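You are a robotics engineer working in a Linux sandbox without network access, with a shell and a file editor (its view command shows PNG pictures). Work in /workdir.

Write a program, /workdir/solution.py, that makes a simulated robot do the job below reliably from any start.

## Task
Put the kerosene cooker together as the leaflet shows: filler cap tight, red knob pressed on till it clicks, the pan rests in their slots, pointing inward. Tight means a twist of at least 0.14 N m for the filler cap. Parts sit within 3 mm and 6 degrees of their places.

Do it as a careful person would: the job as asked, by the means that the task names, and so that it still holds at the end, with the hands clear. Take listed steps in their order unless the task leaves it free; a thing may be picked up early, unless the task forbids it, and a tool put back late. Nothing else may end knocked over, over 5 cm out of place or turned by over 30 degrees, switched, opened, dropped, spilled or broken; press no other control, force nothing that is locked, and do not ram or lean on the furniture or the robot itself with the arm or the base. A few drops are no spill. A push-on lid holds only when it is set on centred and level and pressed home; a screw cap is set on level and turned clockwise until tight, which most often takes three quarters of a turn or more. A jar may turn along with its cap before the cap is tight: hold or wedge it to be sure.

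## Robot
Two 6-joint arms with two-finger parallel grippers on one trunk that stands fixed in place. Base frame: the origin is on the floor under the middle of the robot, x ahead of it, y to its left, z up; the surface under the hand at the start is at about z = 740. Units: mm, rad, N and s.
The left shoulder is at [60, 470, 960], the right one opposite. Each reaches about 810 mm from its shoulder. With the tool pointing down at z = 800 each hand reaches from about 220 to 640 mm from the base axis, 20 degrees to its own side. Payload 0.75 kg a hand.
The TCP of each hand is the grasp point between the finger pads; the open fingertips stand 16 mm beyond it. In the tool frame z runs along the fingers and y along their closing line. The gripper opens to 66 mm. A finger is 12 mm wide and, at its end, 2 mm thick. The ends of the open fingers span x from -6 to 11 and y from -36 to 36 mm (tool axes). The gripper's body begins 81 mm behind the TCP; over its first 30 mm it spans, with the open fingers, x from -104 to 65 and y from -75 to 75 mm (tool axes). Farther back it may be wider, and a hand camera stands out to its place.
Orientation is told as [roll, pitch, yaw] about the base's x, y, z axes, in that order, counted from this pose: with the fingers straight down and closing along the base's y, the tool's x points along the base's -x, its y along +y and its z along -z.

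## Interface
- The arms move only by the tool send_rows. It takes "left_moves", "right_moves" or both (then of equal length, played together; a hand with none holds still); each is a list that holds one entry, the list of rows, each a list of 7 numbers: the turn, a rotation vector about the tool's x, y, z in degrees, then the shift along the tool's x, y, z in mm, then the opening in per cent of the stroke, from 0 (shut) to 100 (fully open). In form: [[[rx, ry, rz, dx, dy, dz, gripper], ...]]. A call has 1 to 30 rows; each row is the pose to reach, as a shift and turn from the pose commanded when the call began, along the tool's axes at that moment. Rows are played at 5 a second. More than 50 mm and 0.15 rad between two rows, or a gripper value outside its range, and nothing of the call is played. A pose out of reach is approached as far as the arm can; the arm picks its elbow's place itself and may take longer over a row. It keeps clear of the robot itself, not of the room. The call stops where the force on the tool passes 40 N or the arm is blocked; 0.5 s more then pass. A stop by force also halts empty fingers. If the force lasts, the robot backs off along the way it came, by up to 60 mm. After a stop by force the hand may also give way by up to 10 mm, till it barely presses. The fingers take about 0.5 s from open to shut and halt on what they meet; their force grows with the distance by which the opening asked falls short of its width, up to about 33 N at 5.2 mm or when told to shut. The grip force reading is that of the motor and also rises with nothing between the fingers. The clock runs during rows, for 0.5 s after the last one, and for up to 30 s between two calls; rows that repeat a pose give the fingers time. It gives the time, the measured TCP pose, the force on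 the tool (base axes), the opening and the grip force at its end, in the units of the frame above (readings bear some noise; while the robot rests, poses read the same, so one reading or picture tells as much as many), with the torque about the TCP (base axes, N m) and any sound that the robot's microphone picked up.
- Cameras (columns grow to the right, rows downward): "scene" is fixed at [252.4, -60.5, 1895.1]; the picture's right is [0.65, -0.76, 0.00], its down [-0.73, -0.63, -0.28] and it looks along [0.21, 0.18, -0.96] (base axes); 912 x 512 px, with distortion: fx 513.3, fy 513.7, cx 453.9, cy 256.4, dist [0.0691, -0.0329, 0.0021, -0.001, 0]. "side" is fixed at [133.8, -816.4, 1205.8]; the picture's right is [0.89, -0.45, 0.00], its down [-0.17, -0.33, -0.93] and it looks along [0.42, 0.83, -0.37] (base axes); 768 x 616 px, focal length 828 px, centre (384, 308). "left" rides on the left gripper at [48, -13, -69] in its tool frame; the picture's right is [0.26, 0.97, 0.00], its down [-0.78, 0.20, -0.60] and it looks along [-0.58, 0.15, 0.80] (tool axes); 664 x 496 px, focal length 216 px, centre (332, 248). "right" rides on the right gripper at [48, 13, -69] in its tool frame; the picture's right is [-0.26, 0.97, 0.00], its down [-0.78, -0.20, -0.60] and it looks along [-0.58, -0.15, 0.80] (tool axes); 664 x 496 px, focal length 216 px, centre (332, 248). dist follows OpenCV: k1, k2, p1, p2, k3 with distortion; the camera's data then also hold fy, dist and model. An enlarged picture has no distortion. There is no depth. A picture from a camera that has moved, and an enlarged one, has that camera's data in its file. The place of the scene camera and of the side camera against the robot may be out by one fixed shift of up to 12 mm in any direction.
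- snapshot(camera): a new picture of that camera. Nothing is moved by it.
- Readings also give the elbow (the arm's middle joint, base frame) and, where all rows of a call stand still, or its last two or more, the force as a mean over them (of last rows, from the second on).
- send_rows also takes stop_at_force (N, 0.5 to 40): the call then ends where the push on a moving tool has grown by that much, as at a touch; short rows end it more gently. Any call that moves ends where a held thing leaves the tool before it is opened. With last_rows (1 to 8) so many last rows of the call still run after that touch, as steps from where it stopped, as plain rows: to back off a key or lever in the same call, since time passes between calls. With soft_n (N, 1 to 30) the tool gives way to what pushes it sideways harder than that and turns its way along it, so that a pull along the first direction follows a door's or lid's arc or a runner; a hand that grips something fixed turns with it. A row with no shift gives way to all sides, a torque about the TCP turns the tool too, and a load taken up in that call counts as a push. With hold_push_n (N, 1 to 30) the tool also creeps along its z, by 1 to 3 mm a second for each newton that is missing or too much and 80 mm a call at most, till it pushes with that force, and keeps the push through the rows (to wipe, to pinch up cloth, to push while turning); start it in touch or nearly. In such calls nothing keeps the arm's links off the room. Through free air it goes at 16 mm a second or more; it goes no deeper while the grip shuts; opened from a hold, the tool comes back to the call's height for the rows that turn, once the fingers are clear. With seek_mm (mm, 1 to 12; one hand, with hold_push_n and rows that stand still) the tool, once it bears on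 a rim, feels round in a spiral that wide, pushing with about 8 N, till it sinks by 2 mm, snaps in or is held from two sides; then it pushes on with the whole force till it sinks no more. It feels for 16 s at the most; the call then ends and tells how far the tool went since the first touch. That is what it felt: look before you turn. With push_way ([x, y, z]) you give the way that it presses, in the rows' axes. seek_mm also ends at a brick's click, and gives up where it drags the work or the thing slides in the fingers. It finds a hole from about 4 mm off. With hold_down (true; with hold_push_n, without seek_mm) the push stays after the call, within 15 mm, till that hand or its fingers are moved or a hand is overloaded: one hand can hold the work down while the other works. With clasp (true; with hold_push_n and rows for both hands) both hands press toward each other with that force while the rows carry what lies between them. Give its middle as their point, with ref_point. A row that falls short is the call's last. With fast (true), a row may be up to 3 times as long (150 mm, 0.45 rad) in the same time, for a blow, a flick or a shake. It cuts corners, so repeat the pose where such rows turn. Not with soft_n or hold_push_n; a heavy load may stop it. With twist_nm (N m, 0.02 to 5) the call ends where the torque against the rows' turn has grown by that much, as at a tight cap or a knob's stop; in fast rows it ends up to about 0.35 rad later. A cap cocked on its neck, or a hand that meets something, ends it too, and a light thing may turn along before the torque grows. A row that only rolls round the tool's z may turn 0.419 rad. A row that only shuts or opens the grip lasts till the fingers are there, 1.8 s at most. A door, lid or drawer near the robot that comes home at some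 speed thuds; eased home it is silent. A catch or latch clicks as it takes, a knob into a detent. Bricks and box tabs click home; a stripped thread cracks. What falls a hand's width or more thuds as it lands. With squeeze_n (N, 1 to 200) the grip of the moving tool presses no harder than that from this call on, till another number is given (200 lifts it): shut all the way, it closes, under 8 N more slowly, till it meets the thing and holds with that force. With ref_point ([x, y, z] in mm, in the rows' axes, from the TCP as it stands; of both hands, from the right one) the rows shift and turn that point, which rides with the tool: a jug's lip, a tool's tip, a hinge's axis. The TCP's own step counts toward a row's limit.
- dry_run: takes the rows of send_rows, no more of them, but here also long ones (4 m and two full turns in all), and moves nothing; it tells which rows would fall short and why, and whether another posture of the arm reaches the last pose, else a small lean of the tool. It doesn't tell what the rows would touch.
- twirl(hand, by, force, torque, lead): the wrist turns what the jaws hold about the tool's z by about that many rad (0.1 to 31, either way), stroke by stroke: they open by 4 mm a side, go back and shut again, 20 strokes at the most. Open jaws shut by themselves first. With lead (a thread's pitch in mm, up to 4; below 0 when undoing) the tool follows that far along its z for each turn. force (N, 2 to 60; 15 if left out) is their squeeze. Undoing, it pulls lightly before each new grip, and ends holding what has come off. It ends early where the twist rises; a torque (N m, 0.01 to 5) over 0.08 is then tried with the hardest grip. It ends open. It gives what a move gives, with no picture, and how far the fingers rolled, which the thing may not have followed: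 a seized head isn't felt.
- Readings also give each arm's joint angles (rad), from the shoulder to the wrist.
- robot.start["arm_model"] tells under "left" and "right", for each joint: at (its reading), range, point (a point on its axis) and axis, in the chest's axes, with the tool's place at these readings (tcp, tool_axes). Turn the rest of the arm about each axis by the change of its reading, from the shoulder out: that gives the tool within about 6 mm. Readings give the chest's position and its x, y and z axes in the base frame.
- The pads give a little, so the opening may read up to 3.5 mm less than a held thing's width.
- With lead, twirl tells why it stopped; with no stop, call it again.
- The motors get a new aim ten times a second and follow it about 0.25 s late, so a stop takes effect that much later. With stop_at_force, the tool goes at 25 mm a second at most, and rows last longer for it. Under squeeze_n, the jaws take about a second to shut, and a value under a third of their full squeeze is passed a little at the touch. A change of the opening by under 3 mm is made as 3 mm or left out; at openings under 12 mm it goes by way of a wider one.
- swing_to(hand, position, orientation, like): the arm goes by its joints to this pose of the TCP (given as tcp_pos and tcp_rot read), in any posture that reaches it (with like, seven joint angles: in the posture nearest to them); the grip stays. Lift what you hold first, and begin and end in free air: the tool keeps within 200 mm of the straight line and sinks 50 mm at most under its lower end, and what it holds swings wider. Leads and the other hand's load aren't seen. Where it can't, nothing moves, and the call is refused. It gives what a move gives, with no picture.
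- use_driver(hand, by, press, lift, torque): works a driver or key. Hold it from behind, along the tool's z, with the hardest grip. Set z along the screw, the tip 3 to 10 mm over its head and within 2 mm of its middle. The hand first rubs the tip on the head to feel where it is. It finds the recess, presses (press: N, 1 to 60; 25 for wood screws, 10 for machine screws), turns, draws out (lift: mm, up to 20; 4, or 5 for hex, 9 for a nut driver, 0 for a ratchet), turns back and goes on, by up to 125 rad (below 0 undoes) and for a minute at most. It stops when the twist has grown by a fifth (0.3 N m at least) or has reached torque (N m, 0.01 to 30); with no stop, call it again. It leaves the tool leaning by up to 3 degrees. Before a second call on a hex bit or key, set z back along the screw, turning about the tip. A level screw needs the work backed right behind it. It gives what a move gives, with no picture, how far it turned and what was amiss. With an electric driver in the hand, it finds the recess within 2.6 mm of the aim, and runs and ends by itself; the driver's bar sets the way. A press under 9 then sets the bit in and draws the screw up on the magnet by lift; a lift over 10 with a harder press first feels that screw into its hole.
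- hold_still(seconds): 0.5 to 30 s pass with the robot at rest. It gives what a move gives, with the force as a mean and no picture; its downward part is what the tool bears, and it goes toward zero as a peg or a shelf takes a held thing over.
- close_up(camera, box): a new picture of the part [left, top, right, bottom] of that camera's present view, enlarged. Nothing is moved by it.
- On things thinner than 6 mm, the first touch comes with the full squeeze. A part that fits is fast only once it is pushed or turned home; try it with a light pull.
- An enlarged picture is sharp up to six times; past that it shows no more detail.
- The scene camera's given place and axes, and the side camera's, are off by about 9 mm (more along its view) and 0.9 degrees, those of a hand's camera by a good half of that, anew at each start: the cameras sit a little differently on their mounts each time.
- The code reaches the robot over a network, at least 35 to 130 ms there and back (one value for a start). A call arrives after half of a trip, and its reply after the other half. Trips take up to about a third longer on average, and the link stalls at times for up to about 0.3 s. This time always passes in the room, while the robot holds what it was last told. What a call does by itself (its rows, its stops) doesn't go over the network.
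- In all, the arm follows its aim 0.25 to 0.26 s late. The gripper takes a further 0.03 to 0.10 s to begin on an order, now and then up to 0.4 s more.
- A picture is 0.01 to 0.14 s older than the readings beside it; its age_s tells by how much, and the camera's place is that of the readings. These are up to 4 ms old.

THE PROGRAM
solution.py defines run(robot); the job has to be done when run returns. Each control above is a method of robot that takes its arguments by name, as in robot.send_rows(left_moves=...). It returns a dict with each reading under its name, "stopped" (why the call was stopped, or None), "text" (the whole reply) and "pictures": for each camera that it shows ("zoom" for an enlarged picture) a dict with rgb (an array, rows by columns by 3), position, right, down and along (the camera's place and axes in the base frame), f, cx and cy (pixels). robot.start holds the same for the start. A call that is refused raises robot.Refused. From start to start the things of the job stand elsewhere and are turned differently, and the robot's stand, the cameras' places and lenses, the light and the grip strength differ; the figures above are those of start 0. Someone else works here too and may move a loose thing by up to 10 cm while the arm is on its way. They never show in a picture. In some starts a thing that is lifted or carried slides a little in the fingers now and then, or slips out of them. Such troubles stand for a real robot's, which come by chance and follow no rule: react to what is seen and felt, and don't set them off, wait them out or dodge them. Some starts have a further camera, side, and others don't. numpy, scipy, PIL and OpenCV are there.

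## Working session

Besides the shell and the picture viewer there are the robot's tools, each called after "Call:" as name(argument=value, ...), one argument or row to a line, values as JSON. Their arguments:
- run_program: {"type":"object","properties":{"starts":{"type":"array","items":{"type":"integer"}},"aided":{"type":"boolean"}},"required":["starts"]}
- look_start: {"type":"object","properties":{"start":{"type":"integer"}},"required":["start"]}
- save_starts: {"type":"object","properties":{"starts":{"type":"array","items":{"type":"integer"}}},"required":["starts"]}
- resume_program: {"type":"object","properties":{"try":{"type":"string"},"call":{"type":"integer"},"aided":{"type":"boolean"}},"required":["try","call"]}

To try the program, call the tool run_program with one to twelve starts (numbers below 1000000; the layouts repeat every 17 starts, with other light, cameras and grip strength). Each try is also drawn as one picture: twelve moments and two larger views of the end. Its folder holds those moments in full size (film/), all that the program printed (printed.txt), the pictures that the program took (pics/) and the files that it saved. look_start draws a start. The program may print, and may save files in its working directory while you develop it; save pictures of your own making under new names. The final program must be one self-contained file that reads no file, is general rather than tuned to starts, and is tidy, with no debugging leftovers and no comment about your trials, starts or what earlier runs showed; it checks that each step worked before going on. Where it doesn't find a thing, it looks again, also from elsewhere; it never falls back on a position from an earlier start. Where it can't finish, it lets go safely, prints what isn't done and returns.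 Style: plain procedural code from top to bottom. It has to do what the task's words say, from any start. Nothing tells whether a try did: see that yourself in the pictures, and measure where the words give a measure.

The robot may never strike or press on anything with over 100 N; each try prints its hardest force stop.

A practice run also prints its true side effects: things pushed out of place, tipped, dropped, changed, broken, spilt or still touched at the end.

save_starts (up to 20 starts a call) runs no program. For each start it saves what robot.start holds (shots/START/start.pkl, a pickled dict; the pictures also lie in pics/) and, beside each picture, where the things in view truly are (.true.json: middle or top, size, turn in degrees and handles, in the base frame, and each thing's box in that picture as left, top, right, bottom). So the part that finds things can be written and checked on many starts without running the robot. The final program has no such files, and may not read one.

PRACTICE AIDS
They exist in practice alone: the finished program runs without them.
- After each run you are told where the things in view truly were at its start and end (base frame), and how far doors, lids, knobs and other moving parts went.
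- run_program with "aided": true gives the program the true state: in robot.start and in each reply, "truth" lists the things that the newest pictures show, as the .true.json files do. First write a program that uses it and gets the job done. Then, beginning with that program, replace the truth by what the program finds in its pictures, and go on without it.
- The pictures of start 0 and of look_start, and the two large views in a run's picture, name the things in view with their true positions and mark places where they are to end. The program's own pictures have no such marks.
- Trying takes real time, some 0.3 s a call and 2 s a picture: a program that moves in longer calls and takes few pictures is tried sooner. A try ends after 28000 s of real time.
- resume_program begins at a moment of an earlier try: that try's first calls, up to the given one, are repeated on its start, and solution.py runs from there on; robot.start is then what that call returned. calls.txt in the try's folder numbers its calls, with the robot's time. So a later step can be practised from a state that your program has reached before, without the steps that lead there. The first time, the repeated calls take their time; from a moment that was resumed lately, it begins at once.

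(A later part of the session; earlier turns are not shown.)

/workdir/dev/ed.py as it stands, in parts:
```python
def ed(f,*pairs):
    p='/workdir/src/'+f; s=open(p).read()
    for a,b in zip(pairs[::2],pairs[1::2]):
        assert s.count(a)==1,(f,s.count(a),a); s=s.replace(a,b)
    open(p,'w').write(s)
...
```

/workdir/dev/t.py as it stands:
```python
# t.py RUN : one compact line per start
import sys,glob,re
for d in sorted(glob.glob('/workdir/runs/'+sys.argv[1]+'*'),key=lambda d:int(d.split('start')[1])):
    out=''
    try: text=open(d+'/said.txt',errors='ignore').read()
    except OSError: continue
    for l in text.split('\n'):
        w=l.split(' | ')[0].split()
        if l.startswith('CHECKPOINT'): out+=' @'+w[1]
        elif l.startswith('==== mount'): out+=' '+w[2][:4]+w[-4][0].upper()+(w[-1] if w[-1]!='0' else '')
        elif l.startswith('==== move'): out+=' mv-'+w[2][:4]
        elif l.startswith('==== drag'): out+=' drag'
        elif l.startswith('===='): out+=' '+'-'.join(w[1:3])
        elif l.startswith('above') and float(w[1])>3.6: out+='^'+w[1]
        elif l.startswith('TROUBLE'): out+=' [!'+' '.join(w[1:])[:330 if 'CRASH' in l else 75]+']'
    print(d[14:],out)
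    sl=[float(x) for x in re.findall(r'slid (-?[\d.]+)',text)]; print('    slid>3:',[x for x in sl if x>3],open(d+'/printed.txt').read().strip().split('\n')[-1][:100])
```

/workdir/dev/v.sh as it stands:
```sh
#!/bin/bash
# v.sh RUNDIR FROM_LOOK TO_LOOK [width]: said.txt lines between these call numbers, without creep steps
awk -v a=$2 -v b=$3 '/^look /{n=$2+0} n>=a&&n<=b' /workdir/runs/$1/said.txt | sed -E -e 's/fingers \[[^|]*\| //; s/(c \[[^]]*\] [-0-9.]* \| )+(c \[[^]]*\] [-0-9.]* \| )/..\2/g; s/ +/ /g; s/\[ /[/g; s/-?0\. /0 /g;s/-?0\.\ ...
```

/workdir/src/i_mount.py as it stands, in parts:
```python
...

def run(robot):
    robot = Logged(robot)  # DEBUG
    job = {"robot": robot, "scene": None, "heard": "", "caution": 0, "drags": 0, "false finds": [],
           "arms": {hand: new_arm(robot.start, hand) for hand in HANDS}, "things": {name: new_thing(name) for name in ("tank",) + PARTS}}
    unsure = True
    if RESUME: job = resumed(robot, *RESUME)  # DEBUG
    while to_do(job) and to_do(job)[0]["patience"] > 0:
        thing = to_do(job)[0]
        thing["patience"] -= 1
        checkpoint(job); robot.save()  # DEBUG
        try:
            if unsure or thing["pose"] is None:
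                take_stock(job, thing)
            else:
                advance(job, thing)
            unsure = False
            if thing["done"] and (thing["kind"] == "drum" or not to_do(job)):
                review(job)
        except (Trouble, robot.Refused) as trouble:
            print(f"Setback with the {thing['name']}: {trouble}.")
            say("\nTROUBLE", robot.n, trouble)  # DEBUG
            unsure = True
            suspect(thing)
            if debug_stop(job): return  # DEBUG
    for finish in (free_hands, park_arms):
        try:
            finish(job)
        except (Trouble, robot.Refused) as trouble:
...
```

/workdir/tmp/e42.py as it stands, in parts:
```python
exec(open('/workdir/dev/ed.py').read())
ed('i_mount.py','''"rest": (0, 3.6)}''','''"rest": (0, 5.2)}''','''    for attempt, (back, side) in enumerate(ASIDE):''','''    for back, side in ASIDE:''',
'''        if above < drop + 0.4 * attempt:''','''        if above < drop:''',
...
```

```bash
cd /workdir; ls runs/043_start120; python3 dev/t.py 043 | cut -c1-420; cat > tmp/capturn.py <<'E'
import pickle,glob,sys,numpy as np
for d in sorted(sum([glob.glob('runs/%s_start*'%r) for r in sys.argv[1:]],[])):
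    log=pickle.load(open(d+'/log.pkl','rb')); tank=None; Y=[]; tq=[]
    for e in log:
        r=e['reply']
        if 'twist_nm' in e['args'] and r.get('stopped'): tq.append(round(r['right_wrist_torque'][2] if 'right_moves' in e['args'] else r['left_wrist_torque'][2],2))
        if not e['pics']: continue
        T={t['name']:t for t in r.get('truth') or []}
        tank=T.get('kerosene cooker tank',tank); c=T.get('filler cap')
        if c and tank and 819<c['centre'][2]<828.5 and np.hypot(*(np.array(c['centre'][:2])-tank['centre'][:2]))<95: Y.append((c['yaw']-tank['yaw'],c['centre'][2]))
    Y=np.array(Y); dy=(-np.diff(Y[:,0])+20)%360-20
    print(d[5:],'turned %.0f'%dy.sum(),'z',Y[0,1],Y[-1,1],tq)
E
python3 tmp/capturn.py 042 043
```

```text
calls.txt
film
film.png
log.pkl
looks.pkl
pics
printed.txt
said.txt
solution.py
states.pkl
043_start108  @0 @33 drag @53 capR @189 knobR16 @255 narrR48 @306 spreR8 @348 wideR @388 drumR @440 drag @462 mv-rest drag @533 @533 mv-rest drag @586 ringL @624 restL @665 restL @709 restL16 [!723 the left arm stopped: stopped in row 4 (left hand): the held thing left] @723 @745 mv-rest @781 mv-rest @812 mv-rest @853 restL24
    slid>3: [] Setback with the rest 3: the left arm stopped: stopped in row 4 (left hand): the held thing left the
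043_start120  @0 @26 @26 drag @47 drag @74 capR @200 knobR @251 narrR @297 spreR @333 wideR32 @387 drumR24 @453 drag @499 ringL^4.0 @545 restL @589 restL16 @638 restL24
    slid>3: [] 
043_start121  @0 @29 drag @48 drag @68 capR @194 knobR16 @253 narrR8 @302 spreR16 @348 wideR16 @406 drumR16 @459 drag @481 drag @510 drag @531 drag @562 mv-rest mv-rest drag @688 ringL [!702 the ring slides in the fingers] @702 mv-ring @752 ringL @802 restL @842 restL @892 restL
    slid>3: [5.5] Setback with the ring: the ring slides in the fingers.
043_start122  @0 @29 drag @50 mv-cap @85 capR @215 knobR32 @279 narrR8 @312 spreR8 @348 wideR16 @399 drumR [!402 the drum is not where it was] @402 @419 drumR @486 drag @512 mv-rest drag @579 ringL @622 restL @674 restL @721 restL24
    slid>3: [] Setback with the drum: the drum is not where it was.
043_start123  @0 @27 mv-wide drag @86 capR @217 knobR @268 narrR8 @317 spreR16 @358 wideR16 @403 drumR @459 drag @491 ringL @536 restL @583 restL @625 restL24
    slid>3: [] 
043_start124  @0 @26 mv-wide drag @102 drag @127 drag @160 drag @183 drag @206 capR @339 knobR @394 narrR @437 spreR8^18.7 @496 wideL24 @550 drumR24 @619 mv-rest drag @704 ringL @748 restL @795 restL8 @841 restL8
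    slid>3: [] 
043_start125  @0 @31 drag @52 capR [!55 the cap is not where it was] @55 @65 capR @209 knobR16^8.6^8.7 @301 narrR48 @355 spreR8 @399 wideR @443 drumR @499 mv-rest drag @570 mv-rest drag @643 ringL @686 restL @735 restL @773 restL16
    slid>3: [] Setback with the cap: the cap is not where it was.
043_start126  @0 @33 drag @52 capR @178 knobR @227 narrR48 @279 spreR16 @325 wideR16 @366 drumR @426 mv-rest mv-rest drag @538 ringL @574 restL @614 restL @659 restL24
    slid>3: [] 
043_start127  @0 @28 drag @58 capR @182 knobR @233 narrR @279 spreR @322 wideR32 @378 drumR @429 mv-rest drag @497 mv-rest drag @571 ringL @616 restL @668 restL @706 restL16
    slid>3: [] 
043_start128  @0 @25 mv-drum drag @93 drag @114 capR @237 knobR @291 narrR @334 spreR8 [!337 the spreader is not where it was] @337 @350 spreR @392 wideR8 @440 drumR @487 mv-rest drag @567 drag @593 ringL @635 restR @679 restL8 @727 restL24
    slid>3: [] Setback with the spreader: the spreader is not where it was.
043_start129  @0 @28 mv-narr drag @97 capR @227 knobR @277 narrR @314 spreR @349 wideR24 @395 drumR @443 drag @475 drag @495 drag @513 mv-rest drag @592 ringL @644 restL @686 restL @734 restL16
    slid>3: [] 
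043_start130  @0 @28 drag @48 capR @176 knobR @227 narrR8 @274 spreR8 @306 wideR16 @347 drumR24 @399 drag @438 @438 ringL @490 restL16 @535 restL @586 @595 mv-rest @628 restR16
    slid>3: [] 
042_start108 turned 1078 z 827.0 821.0 [-0.37, -0.33]
042_start109 turned 1081 z 827.0 821.0 [-0.4, -0.27]
042_start110 turned 1080 z 827.0 821.0 [-0.34, -0.4]
042_start111 turned 1081 z 827.0 821.0 [-0.3, -0.21]
042_start112 turned 1079 z 827.0 821.0 [-0.28, -0.34]
042_start113 turned 1076 z 827.0 821.0 [-0.34, -0.39]
042_start114 turned 1080 z 827.0 821.0 [-0.09, -0.26, -0.3]
042_start115 turned 1080 z 827.0 821.0 [-0.27, -0.22]
042_start116 turned 1080 z 827.0 821.0 [-0.28, -0.16]
042_start117 turned 1081 z 827.0 821.0 [-0.37, -0.4]
042_start118 turned 1079 z 827.0 821.0 [-0.28, -0.34]
042_start119 turned 1080 z 827.0 821.0 [-0.39, -0.33]
043_start108 turned 1076 z 827.0 821.0 [-0.35, -0.35]
043_start120 turned 1076 z 827.0 821.0 [-0.38, -0.36]
043_start121 turned 1079 z 827.0 821.0 [-0.29, -0.31]
043_start122 turned 1080 z 827.0 821.0 [-0.33, -0.27]
043_start123 turned 1076 z 827.0 821.0 [-0.38, -0.39]
043_start124 turned 1080 z 827.0 821.0 [-0.29, -0.3]
043_start125 turned 1078 z 827.0 821.0 [-0.37, -0.32]
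043_start126 turned 1080 z 827.0 821.0 [-0.25, -0.35]
043_start127 turned 1079 z 827.0 821.0 [-0.41, -0.26]
043_start128 turned 1096 z 828.0 821.0 [-0.38, -0.28]
043_start129 turned 1080 z 827.0 821.0 [-0.33, -0.36]
043_start130 turned 1076 z 827.0 821.0 [-0.32, -0.38]
```

```bash
cd /workdir; dev/v.sh 043_start124 455 496 420 | cut -c1-420; echo; dev/v.sh 043_start125 232 290 300 | cut -c1-300
```

```text
look 456 | grip 0.69 0.80 [0 -2.3 0 0.7 0 -1.1] | wide sleeve 6 0.48 399 [0 0 0 -0.1 -0.4 0 ] | tank 4 0.61 3694 [0.1 0.1 -0.1 0.2 0.2 0.1] | miss [0.2 0 -3.1] 2.6 | 
look 458 | grip 0.79 0.79 [0 -0.1 0 0 0 0 ] | wide sleeve 6 0.49 417 [-0.1 0 0 0 0 0 ] | tank 4 0.60 3747 [0 0 0 0.3 -0.2 0.6] | miss [0.4 -0.9 -2.1] 0.3 | ..c [-0.3 -0.2 -19.1] -1.1 | 
look 468 | grip 0.80 0.80 [0 0 0 0.1 0 -0.1] | wide sleeve 6 0.50 413 [0 0 -0.1 -0.1 -0.2 -0.1] | tank 4 0.60 3760 [0.1 0.1 0 -0.2 0.7 -0.3] | 
above 18.7 [([369.0, -40.0, 917.0], 28.0, 2, [904.0, 930.0])] | 
look 471 | grip 0.80 0.80 [0 0 0 0 0 -0.1] | wide sleeve 6 0.48 415 [-0.1 0 0 0.1 0.1 0.1] | tank 4 0.62 3797 [0.1 0 -0.2 0.2 0.3 -0.2] | miss [-1.4 -0.7 0.4] 0.2 | 
look 473 | grip 0.81 0.82 [0 0 0 0 0 -0.1] | wide sleeve 6 0.47 419 [-0.1 0 0 0 0 0.2] | tank 4 0.64 3782 [0.1 -0.1 0 0.1 0 0 ] | miss [-1. -0.2 0.1] 0.2 | ..c [-0.9 -0.6 -0.9] 7.8 | 
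look 492 | grip 0.83 0.84 [0 -0.4 0 -0.2 0 0 ] | wide sleeve 6 0.45 371 [0 0 0.1 0.2 -0.4 0 ] | tank 4 0.65 3780 [0 -0.1 0.1 0 -0.8 -0.5] | 
above 0.4 [] | 
look 496 | wide sleeve 6 0.57 695 [0 0.2 -0.2 0.2 -0.1 0.5] | tank 4 0.67 3697 [0 -0.1 0.2 -0.6 0.5 0.2] | measure 0.90 412 [-0.5 -1. 0 -0.7 -0.2 0 ] | 
SEATED spreader 1 [-0.5 -1. 0 -0.7 -0.2 0 ] | 
CHECKPOINT 496 | 
drag total -0.4 0 | 
==== mount wide sleeve left 3.0 tilt 24 | 

look 232 | grip 0.87 0.89 [0 -0.1 0 0 0 0 ] | narrow sleeve 8 0.64 1568 [0 0.1 -0.1 0 -0.7 -0.1] | tank 2 0.56 1793 [-0.2 0 0 0.7 1.2 -0.9] | miss [0.2 1.2 2. ] 0.3 | ..c [-1.1 -0.5 -8.6] 6.1 | 
look 242 | grip 0.83 0.84 [0.1 -0.2 0 0 0 0 ] | narrow sleeve 8 0.69 1528 [0 -0.1 0.1 -0.6 0.4 -0.3] | tank 2 0.55 1451 [0 0 0.1 0.5 -0.6 0.2] | 
above 8.6 [([390.0, 17.0, 827.0], 73.0, 6, [814.0, 839.0])] | 
look 245 | grip 0.88 0.86 [0 -0.2 0 0 0 0 ] | narrow sleeve 8 0.68 1590 [0 0 0 0.3 -0.8 0.6] | tank 2 0.57 1621 [0 0 -0.1 -0.3 0.8 -0.4] | miss [-0.3 0.7 1. ] 0.3 | ..c [0 -0.5 -8.6] 6.8 | 
look 262 | grip 0.90 0.94 [0 -0.1 0 0.1 0 -0.1] | narrow sleeve 8 0.65 1507 [0.1 0 -0.1 -0.1 -0.2 0 ] | tank 2 0.55 1394 [-0.1 0 0.1 0.1 0.1 -0.1] | 
above 8.7 [([390.0, 18.0, 826.0], 73.0, 4, [815.0, 838.0])] | 
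look 265 | grip 0.94 0.93 [0 -0.1 0 0 0 0 ] | narrow sleeve 8 0.66 1601 [-0.1 0 0 -0.2 -0.3 0.4] | tank 2 0.55 1832 [0 -0.1 -0.1 0 0.1 -0.4] | miss [0.9 -0.9 -0.5] 0.4 | ..c [0.4 -0.3 -0.3] 1.8 | 
look 282 | grip 0.92 0.91 [0 -0.1 0 0 0 -0.1] | narrow sleeve 8 0.62 1346 [0 0.1 0.1 0.1 0.2 -0.1] | tank 2 0.60 1416 [-0.1 -0.1 0 -0.1 -0.2 -0.3] | 
above -0.1 [] | ..c [0.4 -1.1 -0.7] 5.1 | press 7.1 [0.6 -0.6 -2.9] | press 10.4 [0.5 -0.7 -3. ] | press 11.7 [1.1 -0.6 -2.5] | SOUND 298 heard snap | press 14.2 [1.7 -0.7 -1.7] | 
```

```bash
cd /workdir; cat dev/final.sh; cat src/b_shapes.py src/c_vision.py
```

```text
#!/bin/bash
# tidy build
cd /workdir; python3 - <<'PY'
import glob,re
s='\n\n\n'.join(open(f).read().strip('\n') for f in sorted(glob.glob('src/[a-y]_*.py')))+'\n'
s=''.join(l for l in s.splitlines(True) if '# DEBUG' not in l)
assert not re.search(r'\b(say|remember|checkpoint|VERB|RESUME|Logged|debug_stop|tr)\b\(?',s.replace('says','')), re.findall(r'.*\b(?:say|remember|checkpoint|VERB|RESUME|Logged|debug_stop|tr)\b.*',s)
open('final.py','w').write(s); compile(s,'final.py','exec'); print(len(s.splitlines()),'lines, longest',max(map(len,s.splitlines())))
PY
# ---------------------------------------------------------------- shapes

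WHITE, GREEN, BRASS, RED = (1, 1, 1), (0.32, 0.53, 0.43), (0.66, 0.51, 0.25), (0.85, 0.3, 0.28)
GREY, DULL, BLACK, SHADOW = (0.52, 0.51, 0.5), (0.35, 0.35, 0.35), (0.25, 0.25, 0.25), (0.15, 0.15, 0.15)
PINK, MAROON, BRONZE, UNKNOWN = (0.95, 0.75, 0.72), (0.45, 0.13, 0.12), (0.45, 0.32, 0.12), (np.nan, np.nan, np.nan)


def tint_of(colours):
    """Log colours, in which hue counts twice as much as brightness."""
    logs = np.log(colours + 0.1)
    return 2 * logs - logs.mean(-1, keepdims=True)


def shaded(colour, facing_up):
    return tint_of(np.multiply.outer(0.86 + 0.14 * np.asarray(facing_up), colour))


def lathe(profile, colours, at=(0, 0), smooth=()):
    """A round solid from (radius, height) points, anticlockwise; the rims listed in smooth show only as outlines."""
    profile, bands, tints, points, tangents = np.array(profile, float), [], [], [], []
    for i, ((r0, z0), (r1, z1)) in enumerate(zip(profile, profile[1:])):
        bands.append([*at, r0, z0, r1, z1 + 0.01 * (z0 == z1)])
        colour = colours[i] if isinstance(colours, list) else colours
        tints.append(shaded(colour, (r0 - r1) / np.hypot(r1 - r0, z1 - z0)))
        if r0 > 0:
            a = np.arange(0, 2 * np.pi, 1 / r0)
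            points.append(np.c_[at[0] + r0 * np.cos(a), at[1] + r0 * np.sin(a), z0 + 0 * a])
            tangents.append(np.c_[-np.sin(a), np.cos(a), 0 * a, 0 * a + (i not in smooth)])
    return {"bands": bands, "band tints": tints, "points": points, "tangents": tangents}


def block(corners, colour, edged=True):
    """A convex solid round the corners; one that is not edged only hides what lies behind it."""
    hull = ConvexHull(corners)
    points, tangents = [], []
    for i, others in enumerate(hull.neighbors):
        for j in others:
            if edged and i < j and hull.equations[i, :3] @ hull.equations[j, :3] < 0.9:
                a, b = hull.points[np.intersect1d(hull.simplices[i], hull.simplices[j])]
                part = np.arange(0.8, norm(b - a) - 0.5)[:, None]
                points.append(a + part * unit(b - a))
                tangents.append(0 * part + np.r_[unit(b - a), 1])
    planes = np.unique(hull.equations.round(5), axis=0)
    return {"blocks": [(planes, shaded(colour, planes[:, 2]))], "points": points, "tangents": tangents, "corners": [hull.points]}


def slab(outline, y0, y1, colour, degrees=0, edged=True):
    corners = [(x, y, z) for x, z in outline for y in (y0, y1)]
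    return block(moved(spin(np.radians(degrees)), corners), colour, edged)


def oblong(x0, x1, z0, z1):
    return [(x0, z0), (x1, z0), (x1, z1), (x0, z1)]


def shape_of(*solids):
    shape = {key: [item for solid in solids for item in solid.get(key, [])]
             for key in ("bands", "band tints", "blocks", "points", "tangents", "corners")}
    shape["bands"], shape["band tints"] = np.reshape(shape["bands"], (-1, 6)), np.array(shape["band tints"])
    shape["points"], shape["tangents"] = np.vstack(shape["points"]), np.vstack(shape["tangents"])
    shape["corners"] = np.vstack(shape["corners"] + [shape["points"][::4]])
    shape["middle"] = (shape["corners"].min(0) + shape["corners"].max(0)) / 2
    return dict(shape, size=norm(shape["corners"] - shape["middle"], axis=1).max() + 2, frame=np.eye(4))


def tipped(shape, degrees):
    """The shape turned by so much about z, tipped over about y, and laid down with its middle over the origin."""
    tip = spin(np.pi / 2, (0, 1, 0)) @ spin(np.radians(degrees))
    tip = shift(*-moved(tip, shape["middle"])[:2], -moved(tip, shape["corners"])[:, 2].min()) @ tip
    return dict(shape, tip=tip, frame=tip @ shape["frame"], corners=moved(tip, shape["corners"]), middle=moved(tip, shape["middle"]))


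def tube(outer, inner, height, outside, inside, stands=True):
    """An open tube; what shows through one that stands lies in its shadow."""
    profile = [(inner, 0), (outer, 0), (outer, height), (inner, height), (inner, 0.5)] + [(0, 0.5)] * stands
    return shape_of(lathe(profile, [inside, outside, GREY, inside, SHADOW], smooth=(0,)))


def red_knob(foot):
    """The knob; the foot of one that stands mirrors the table."""
    profile = [(0, 12), (3.7, 12), (3.7, 0), (8.7, 0), (9.8, 3), (10.4, 15.4), (10.6, 20), (8.3, 22), (0, 22)]
    return shape_of(lathe(profile, [MAROON, MAROON, RED, foot, foot, RED, RED, RED], smooth=(4, 5, 6, 7)))


def finger(side):
    """A finger as the hand camera sees it, in the tool's frame when shut: the blade, and the knuckle behind it."""
    blade = [(7.5, 0.17, 16), (7.5, 1.7, 16), (-2.37, 0.17, 16), (-2.37, 1.7, 16),
             (18, 3.93, -34), (18, 22.2, -34), (-23.1, 5.13, -50), (-23.1, 28.7, -50)]
    knuckle = [(17, -31), (27, -37), (31, -44), (30, -54), (24, -82), (-20, -82), (-24, -49)]
    return shape_of(block(np.multiply(blade, (1, side, 1)), BLACK), slab(knuckle, 3 * side, 28 * side, BLACK, edged=False))


POSTS, SLOTS = (90, 210, 330), (30, 150, 270)
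NECK, PIN = (0, -87.5), (135.2, 0)
SHAPES = {
    "tank": shape_of(
        lathe([(0, 0), (115, 0), (115, 37), (117, 40.7), (110.6, 45.5), (103.4, 48), (0, 48)], GREEN, smooth=(2, 4, 5)),
        lathe([(0, 74), (52, 74), (52, 86), (50.7, 86), (49, 82), (49, 79), (0, 79)], [DULL, DULL, GREY, DULL, DULL, (0.42, 0.41, 0.41)],
              smooth=(4,)),
        lathe([(25.3, 79), (25.3, 83), (23.8, 86), (22.1, 86), (22.1, 79)], [DULL, GREY, GREY, DULL], smooth=(1,)),
        lathe([(16.4, 79), (16.4, 86), (13, 90), (0, 90)], [SHADOW, GREY, GREY]),
        lathe([(12.9, 48), (12.9, 79.6), (10.3, 82), (9, 82), (0, 82)], [DULL, GREY, DULL, BLACK], NECK),
        lathe([(3, 61), (3, 72), (1.9, 74), (0, 74)], GREY, PIN, smooth=(1,)),
        slab(oblong(20, 146, 57, 61), -8.8, 8.8, GREY),
        *[slab(oblong(88.4, 101.8, 48, 165), -8.8, 8.8, BLACK, a) for a in POSTS],
        *[slab([(95, 165), (101.8, 165), (101.8, 177), (99.5, 177), (95, 171)], -8.8, 8.8, BLACK, a) for a in POSTS]),
    "cap": shape_of(lathe([(0, 14), (14, 14), (14, 0), (17, 0), (17, 16.5), (15.7, 18), (0, 18)], [BRASS, BRONZE] + [BRASS] * 4, smooth=(4,))),
    "knob": red_knob(PINK),
    "narrow sleeve": tube(20, 18.1, 73.5, GREY, BLACK),
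    "spreader": shape_of(lathe([(0, 0), (15, 0), (16.1, 3), (16.1, 7), (21, 7), (21, 9), (6, 11), (6, 21), (7, 21), (7, 23),
                                (6, 24), (0, 24)], BRASS, smooth=(2, 9))),
    "wide sleeve": tube(29, 27.2, 68.7, GREY, DULL),
    "drum": tube(48, 45.5, 79.4, UNKNOWN, GREY),
    "ring": shape_of(
        lathe([(46, 0), (94, 0), (94, 18), (91, 18), (91, 4), (49, 4), (49, 11), (46, 11), (46, 0)],
              [BLACK, BLACK, BLACK, SHADOW, BLACK, SHADOW, BLACK, BLACK]),
        *[slab(oblong(48.2, 91, low, high), 7.2 * side, 9 * side, colour, a, edged=low > 4)
          for a in SLOTS for side in (-1, 1) for low, high, colour in ((4, 12.75, BLACK), (12.75, 12.8, DULL))]),
    "rest": shape_of(
        slab([(-9, 1.4), (-7.6, 0), (29.6, 0), (31, 1.4), (31, 31), (27, 35), (-9, 35)], -5, 5, GREY),
        slab([(-9, 18.3), (-31, 29), (-31, 35), (-9, 35)], -5, 5, GREY)),
}
LOOSE_SHAPES = {**SHAPES, "narrow sleeve": tube(20, 18.1, 73.5, GREY, BLACK, False), "wide sleeve": tube(29, 27.2, 68.7, GREY, DULL, False),
                "drum": tube(48, 45.5, 79.4, UNKNOWN, UNKNOWN, False), "knob": red_knob(RED)}

# A part that has fallen over is a kind of its own: the kind that one quarter turn makes of it, and the side that it fell to.
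FALLEN = {"lying cap": ("cap", 0), "upturned cap": ("lying cap", 0), "lying knob": ("knob", 0), "upturned knob": ("lying knob", 0),
          "lying narrow sleeve": ("narrow sleeve", 0), "lying wide sleeve": ("wide sleeve", 0), "lying drum": ("drum", 0),
          "upended rest": ("rest", 0), "left-side rest": ("upended rest", 90), "right-side rest": ("upended rest", -90)}
for fallen, (righted, fell_to) in FALLEN.items():
    SHAPES[fallen] = LOOSE_SHAPES[fallen] = tipped(LOOSE_SHAPES[righted], fell_to)
FINGERS = {side: finger(side) for side in (-1, 1)}


# ---------------------------------------------------------------- fitting shapes to pictures
# A body is a pair of shape and pose; in this section poses are told in the camera's frame.

def picture_of(data):
    axes = np.array([data["right"], data["down"], data["along"]], float).T
    return {"light": tint_of(data["rgb"].astype(np.float32) / 180), "blurred": {}, "f": data["f"], "shading": 1,
            "centre": np.array([data["cx"], data["cy"]], float),
            "pose": frame(Rotation.from_matrix(axes).as_matrix(), data["position"])}


def pixels(picture, points):
    return picture["centre"] + picture["f"] * points[..., :2] / np.maximum(points[..., 2:], 1)


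def in_view(picture, spots, margin=3):
    size = picture["light"].shape[1::-1]
    return ((spots > margin) & (spots < np.subtract(size, margin))).all(-1)


def sample(picture, spots, halvings=0):
    """The picture's log colours at a table of spots, from a copy that is halved in size so many times."""
    if halvings not in picture["blurred"]:
        image = picture["light"]
        for _ in range(halvings):
            image = cv2.pyrDown(image)
        picture["blurred"][halvings] = image
    if not spots.size:
        return np.zeros(spots.shape[:2] + (3,), np.float32)
    spots = ((spots - 0.5) / 2 ** halvings).astype(np.float32)
    return cv2.remap(picture["blurred"][halvings], spots, None, cv2.INTER_LINEAR, borderMode=cv2.BORDER_REPLICATE)


def band_hits(bands, eye, rays):
    x, y, (r0, z0, r1, z1) = eye[0] - bands[:, 0], eye[1] - bands[:, 1], bands[:, 2:].T
    dx, dy, dz = rays.T[:, :, None]
    slope = (r1 - r0) / (z1 - z0)
    radius = r0 + slope * (eye[2] - z0)
    a, b = dx ** 2 + dy ** 2 - (slope * dz) ** 2, x * dx + y * dy - radius * slope * dz
    root = np.sqrt(b * b - a * (x * x + y * y - radius ** 2))
    far = np.stack([-b - root, -b + root]) / a
    part = (eye[2] + far * dz - z0) / (z1 - z0)
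    return np.where((far > 0) & (part >= 0) & (part <= 1), far, np.inf).min(0)


@np.errstate(all="ignore")
def cast(bodies, rays):
    """How far each ray from the camera gets, and the log colour that it meets."""
    reach, tints = np.full(len(rays), np.inf), np.tile(shaded(WHITE, 1), (len(rays), 1))
    for shape, pose in bodies:
        middle = moved(pose, shape["middle"])
        near = np.flatnonzero(middle @ middle - np.maximum(rays @ middle, 0) ** 2 < shape["size"] ** 2)
        if not len(near):
            continue
        pose = pose @ shape["frame"]
        eye, local, hits = inv(pose)[:3, 3], rays[near] @ pose[:3, :3], []
        if len(shape["bands"]):
            far = band_hits(shape["bands"], eye, local)
            hits.append((far.min(1), shape["band tints"][far.argmin(1)]))
        for planes, faces in shape["blocks"]:
            rate = local @ planes[:, :3].T
            far = -(planes[:, :3] @ eye + planes[:, 3]) / rate
            entry, leave = np.where(rate < 0, far, -np.inf), np.where(rate > 0, far, np.inf).min(1)
            far = entry.max(1)
            hits.append((np.where((far < leave) & (far > 0), far, np.inf), faces[entry.argmax(1)]))
        for far, tint in hits:
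            first = far < reach[near]
            reach[near[first]], tints[near[first]] = far[first], tint[first]
    return reach, tints


def outline(shape, eye):
    """Points a millimetre apart on the shape's edges and on the flanks of its round solids.

    With each comes its tangent, and a fourth number that is 0 where the edge is smooth.
    """
    points, tangents = [shape["points"]], [shape["tangents"]]
    for x, y, r0, z0, r1, z1 in shape["bands"]:
        if z1 - z0 > 1:
            slope = (r1 - r0) / (z1 - z0)
            cosine = (r0 + slope * (eye[2] - z0)) / (np.hypot(eye[0] - x, eye[1] - y) + 1e-6)
            for side in (-1, 1) if abs(cosine) < 1 else ():
                a = np.arctan2(eye[1] - y, eye[0] - x) + side * np.arccos(cosine)
                way = unit(np.array([slope * np.cos(a), slope * np.sin(a), 1]))
                part = np.arange(0.5, np.hypot(r1 - r0, z1 - z0))[:, None]
                points.append((x + r0 * np.cos(a), y + r0 * np.sin(a), z0) + part * way)
                tangents.append(0 * part + np.r_[way, 1])
    return np.vstack(points), np.vstack(tangents)


def edge_marks(picture, bodies, others, count):
    """About count visible spots on the bodies' edges, each with its normal and the colours due on both sides."""
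    points, tangents, owners = [], [], []
    for number, (shape, pose) in enumerate(bodies):
        pose = pose @ shape["frame"]
        local, ways = outline(shape, inv(pose)[:3, 3])
        points.append(moved(pose, local))
        tangents.append(np.c_[ways[:, :3] @ pose[:3, :3].T, ways[:, 3]])
        owners.append(np.full(len(local), number))
    points, tangents, owners = np.vstack(points), np.vstack(tangents), np.concatenate(owners)
    spots = pixels(picture, points)
    along = pixels(picture, points + tangents[:, :3]) - spots
    length = np.cumsum(norm(along, axis=1) * (in_view(picture, spots) & (points[:, 2] > 10)))
    pitch = max(length[-1] / count / 2, 2)
    keep = np.flatnonzero(np.diff(length // pitch, prepend=0))
    points, owners, normals = points[keep], owners[keep], unit(along[keep])[:, ::-1] * (-1, 1)
    aside = np.c_[normals, np.zeros(len(keep))] * points[:, 2:] / picture["f"]
    rays = np.vstack([points + 0.08 * unit(aside), points - 0.08 * unit(aside), points + 1.2 * aside, points - 1.2 * aside])
    reach, tints = cast(list(bodies) + list(others), unit(rays))
    reach, tints = reach.reshape(4, -1), tints.reshape(4, -1, 3)
    seen = reach[:2].max(0) > norm(points, axis=1) + np.where(tangents[keep, 3], -0.8, 2)
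    return {"points": points[seen], "normals": normals[seen], "aside": aside[seen], "owners": owners[seen],
            "contrast": picture["shading"] * np.nan_to_num(tints[2] - tints[3])[seen], "pitch": pitch}


def likeness(contrast, due):
    """How well colour steps found (any table by mark by 3) match the steps due, from below 0 to 1.

    Where the hue is to change, brightness counts little, since metal shines.
    """
    dimming = np.minimum(1.6 * due.std(1, keepdims=True), 0.75)
    contrast, due = [steps - dimming * steps.mean(-1, keepdims=True) for steps in (contrast, due)]
    size = norm(due, axis=1)
    plain = size < 0.3
    forward = np.einsum("...ij,ij->...i", contrast, unit(due))
    total = np.sqrt(np.einsum("...j,...j->...", contrast, contrast))
    match = np.clip((1.6 * forward - 0.6 * total) / np.maximum(0.5 * size, 0.12), -0.3, 1)
    return np.where(plain, 0.4 * np.minimum(total / 0.2, 1), match)


def rate_poses(picture, marks, changes, halvings):
    """For a stack of changes of pose, how well the marks then lie on the picture's edges."""
    sides = []
    for side in (1, -1):
        points = marks["points"] + side * 1.2 * 2 ** halvings * marks["aside"]
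        points = points @ changes[:, :3, :3].transpose(0, 2, 1) + changes[:, None, :3, 3]
        sides.append(sample(picture, pixels(picture, points), halvings))
    return likeness(sides[0] - sides[1], marks["contrast"]).sum(1) / max(len(marks["points"]), 12)


def sharp_edges(picture):
    """For eight normals, half-size maps from 0 to 1 of where a sharp edge is near; shadows are too soft."""
    light, maps = cv2.pyrDown(picture["light"]), []
    slopes = [(cv2.Sobel(image, -1, 1, 0), cv2.Sobel(image, -1, 0, 1)) for image in (light, cv2.GaussianBlur(light, (0, 0), 2))]
    for a in np.arange(8) * np.pi / 8:
        (step, across), (soft, _) = [[norm(float(np.cos(b)) * dx + float(np.sin(b)) * dy, axis=2) for b in (a, a + np.pi / 2)]
                                     for dx, dy in slopes]
        edge = np.clip((step - 1.3 * across) / (0.7 * step + 0.05), 0, 1) * np.clip((step - 1.2 * soft - 0.05) / 0.15, 0, 1)
        maps.append(cv2.GaussianBlur(cv2.dilate(edge, np.ones((3, 3))), (0, 0), 0.8))
    return maps - np.min(maps, 0)


def rate_outlines(picture, marks, changes):
    """For a stack of changes of pose, the share of the marks that then lie near a sharp edge, whichever side of it is darker."""
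    points = marks["points"] @ changes[:, :3, :3].transpose(0, 2, 1) + changes[:, None, :3, 3]
    spots = np.clip(pixels(picture, points), 1, np.subtract(picture["light"].shape[1::-1], 2)).astype(int) // 2
    maps = np.round(np.arctan2(*marks["normals"].T[::-1]) * 8 / np.pi).astype(int) % 8
    return picture["edges"][maps, spots[..., 1], spots[..., 0]].sum(1) / max(len(maps), 12)


def mark_slopes(picture, marks, pivot):
    """Pixels that each mark moves along its normal for a step about the pivot."""
    points, normals = marks["points"], marks["normals"]
    push = np.c_[normals, -(normals * points[:, :2]).sum(1) / points[:, 2]] * picture["f"] / points[:, 2:]
    push = push @ pivot[:3, :3]
    return np.c_[np.cross(moved(inv(pivot), points), push), push]


def nearest_edges(picture, marks, window):
    """The offset in pixels from each mark to a fitting edge within the window, and how much to trust it."""
    offsets = np.arange(-window - 3, window + 3.1, 0.5)
    normals = marks["normals"][:, None]
    line = pixels(picture, marks["points"])[:, None] + offsets[:, None] * normals
    light = np.mean([sample(picture, line + k * normals[..., ::-1] * (1, -1)) for k in (-1, 0, 1)], 0)
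    slope = gaussian_filter1d(light, 1.4, axis=1, order=1)[:, 5:-5].transpose(1, 0, 2) * 5
    offsets, size = offsets[6:-6], norm(slope, axis=2)
    peak = (size[1:-1] > size[:-2]) & (size[1:-1] >= size[2:])
    worth = likeness(slope[1:-1], marks["contrast"]) * peak
    best, each = (worth * np.exp(-(offsets[:, None] / window) ** 2)).argmax(0), np.arange(len(normals))
    before, at, after = size[best, each], size[best + 1, each], size[best + 2, each]
    fine = np.clip((before - after) / np.minimum(before - 2 * at + after, -1e-6), -1, 1) / 4
    return offsets[best] + fine, np.maximum(worth[best, each], 0)


def placed(bodies, change):
    return [(shape, change @ pose) for shape, pose in bodies]


def search(picture, bodies, others, pivot, prior):
    """The likeliest step about the pivot, by a swarm of guesses that narrows from coarse to fine."""
    marks = edge_marks(picture, bodies, others, 160)
    if len(marks["points"]) < 12:
        return np.zeros(6)
    slopes = mark_slopes(picture, marks, pivot)
    metric, weight = slopes.T @ slopes / len(slopes), inv(prior)
    doubt = np.sqrt(np.trace(metric @ prior))
    swarm = RANDOM.multivariate_normal(np.zeros(6), 1.5 * prior, int(np.clip(120 * doubt, 200, 4000)), method="eigh")
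    coarsest = int(np.clip(np.log2(doubt / 3 + 1), 0, 3))
    for halvings in [coarsest] + [level for level in range(coarsest, -1, -1) for _ in range(2)]:
        marks_near = rate_poses(picture, marks, pivot @ pose_of(swarm) @ inv(pivot), halvings)
        order = np.argsort(0.002 * ((swarm @ weight) * swarm).sum(1) - marks_near)
        best = swarm[order[:40]]
        jitter = inv(4 * weight + metric / 0.5 / 4 ** halvings)
        swarm = np.vstack([best, np.repeat(best, 10, 0) + RANDOM.multivariate_normal(np.zeros(6), jitter, 400, method="eigh")])
    return swarm[0]


def fit(picture, bodies, others, pivot, prior, step=None):
    """Move the bodies as one, by a step about the pivot with the given covariance, onto the picture's edges.

    Gives the step, the change of pose, the information gained, and for each body the share of its edges that was
    found and their length in pixels.
    """
    step = search(picture, bodies, others, pivot, prior) if step is None else step
    weight = inv(prior)
    gained, share, length = np.zeros((6, 6)), np.zeros(len(bodies)), np.zeros(len(bodies))
    for window in (6, 4, 2.5, 2):
        marks = edge_marks(picture, placed(bodies, pivot @ pose_of(step) @ inv(pivot)), others, 500)
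        if len(marks["points"]) < 8:
            break
        offsets, trust = nearest_edges(picture, marks, window)
        slopes, extra = mark_slopes(picture, marks, pivot @ pose_of(step)), np.zeros(6)
        for _ in range(6):
            misses = offsets - slopes @ extra
            weights = trust / (1 + (4 * misses / window) ** 2) ** 2 * min(1, marks["pitch"] / 4)
            gained = slopes.T @ (slopes * weights[:, None])
            extra = np.linalg.solve(gained + weight, slopes.T @ (weights * offsets) - weight @ step)
        step = step_of(pose_of(step) @ pose_of(extra))
        due = likeness(marks["contrast"], marks["contrast"]).clip(0.4)
        length = np.bincount(marks["owners"], due, len(bodies))
        share = np.bincount(marks["owners"], trust * (abs(misses) < 1), len(bodies)) / (length + 1e-6)
        length = length * marks["pitch"]
    return {"step": step, "change": pivot @ pose_of(step) @ inv(pivot), "gained": gained, "share": share, "length": length,
            "score": share @ length / (length.sum() + 1e-6)}


def colour_marks(picture, bodies, others, count):
    """About count points on the bodies and just round the first, with the colours due there beside the table's white."""
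    shape, pose = bodies[0]
    spots = pixels(picture, moved(pose, shape["corners"]))
    low, high = spots.min(0) - 12, spots.max(0) + 12
    pitch = np.sqrt(np.prod(high - low) / count)
    grid = np.stack(np.meshgrid(*[np.arange(a + pitch / 2, b, pitch) for a, b in zip(low, high)]), -1).reshape(-1, 2)
    rays = unit(np.c_[grid - picture["centre"], np.full(len(grid), picture["f"])])
    reach, tints = cast(bodies, rays)
    keep = (cast(others, rays)[0] >= reach) & ~np.isnan(tints[:, 0])
    inside = np.isfinite(reach)
    points = rays * np.where(inside, reach, norm(pose[:3, 3]))[:, None]
    return {"points": points[keep], "tints": tints[keep] - shaded(WHITE, 1), "inside": inside[keep]}


def rate_colours(picture, marks, changes, halvings):
    """For a stack of changes of pose, how well the picture shows the colours due, from 0 to 1; the spot may lie in shade."""
    points = marks["points"] @ changes[:, :3, :3].transpose(0, 2, 1) + changes[:, None, :3, 3]
    off = sample(picture, pixels(picture, points), halvings) - picture["white"] - marks["tints"].astype(np.float32)
    bright, leeway, inside = off.mean(-1), 1 + 1.5 * marks["tints"].std(1), marks["inside"]
    hue, shade = off - bright[..., None], np.clip(bright @ ~inside / max((~inside).sum(), 1), -0.45, 0)
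    bright = bright - np.outer(shade, 1 - inside / 2)
    match = 1 / (1 + ((bright / 0.35) ** 2 + (hue ** 2).sum(-1) / 0.4 ** 2) / leeway ** 2)
    return match @ inside / max(inside.sum(), 1) * np.sqrt(match @ ~inside / max((~inside).sum(), 1))
```

```bash
cd /workdir; python3 - <<'E'
exec(open('/workdir/dev/ed.py').read())
ed('i_mount.py','''    unsure = True
    if RESUME''','''    unsure, setbacks = True, (Trouble, robot.Refused, ValueError)
    if RESUME''',
'''        except (Trouble, robot.Refused) as trouble:
            print(f"Setback with''','''        except setbacks as trouble:
            print(f"Setback with''',
'''        except (Trouble, robot.Refused) as trouble:
            print(f"Setback at''','''        except setbacks as trouble:
            print(f"Setback at''',
'''def run(robot):
''','''def run(robot):
    """Put the parts on in the leaflet's order; after a setback, take stock and go on while the part's patience lasts."""
''')
E
dev/final.sh; cp final.py solution.py; grep -n "DEBUG\|open(\|pickle\|truth" solution.py; tail -40 solution.py
```

```text
1822 lines, longest 143
        for seat in seats_for(job, thing)[:3 if thing["upright"] == "rest" else 1]:
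            seat_at(job, thing, shift(z=6 * (thing["upright"] == "cap")) @ seat)
            thing["done"] = still_sits(job, thing) and thing["kind"] not in ("cap", "knob")
            if thing["pose"] is not None:
                return
        park_arms(job)
        suspect(thing)
        find_parts(job, enlarged_picture(job, "scene", job["scene"]), thing["may be"], 0.02)
        thing["patience"] -= 3 if thing["pose"] is not None else 8
        if thing["pose"] is None:
            raise Trouble(f"the {thing['name']} is not to be found")


def run(robot):
    """Put the parts on in the leaflet's order; after a setback, take stock and go on while the part's patience lasts."""
    job = {"robot": robot, "scene": None, "heard": "", "caution": 0, "drags": 0, "false finds": [],
           "arms": {hand: new_arm(robot.start, hand) for hand in HANDS}, "things": {name: new_thing(name) for name in ("tank",) + PARTS}}
    unsure, setbacks = True, (Trouble, robot.Refused, ValueError)
    while to_do(job) and to_do(job)[0]["patience"] > 0:
        thing = to_do(job)[0]
        thing["patience"] -= 1
        try:
            if unsure or thing["pose"] is None:
                take_stock(job, thing)
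            else:
                advance(job, thing)
            unsure = False
            if thing["done"] and (thing["kind"] == "drum" or not to_do(job)):
                review(job)
        except setbacks as trouble:
            print(f"Setback with the {thing['name']}: {trouble}.")
            unsure = True
            suspect(thing)
    for finish in (free_hands, park_arms):
        try:
            finish(job)
        except setbacks as trouble:
            print(f"Setback at the end: {trouble}.")
    if to_do(job):
        print("Not done:", ", ".join(thing["name"] for thing in to_do(job)))
```

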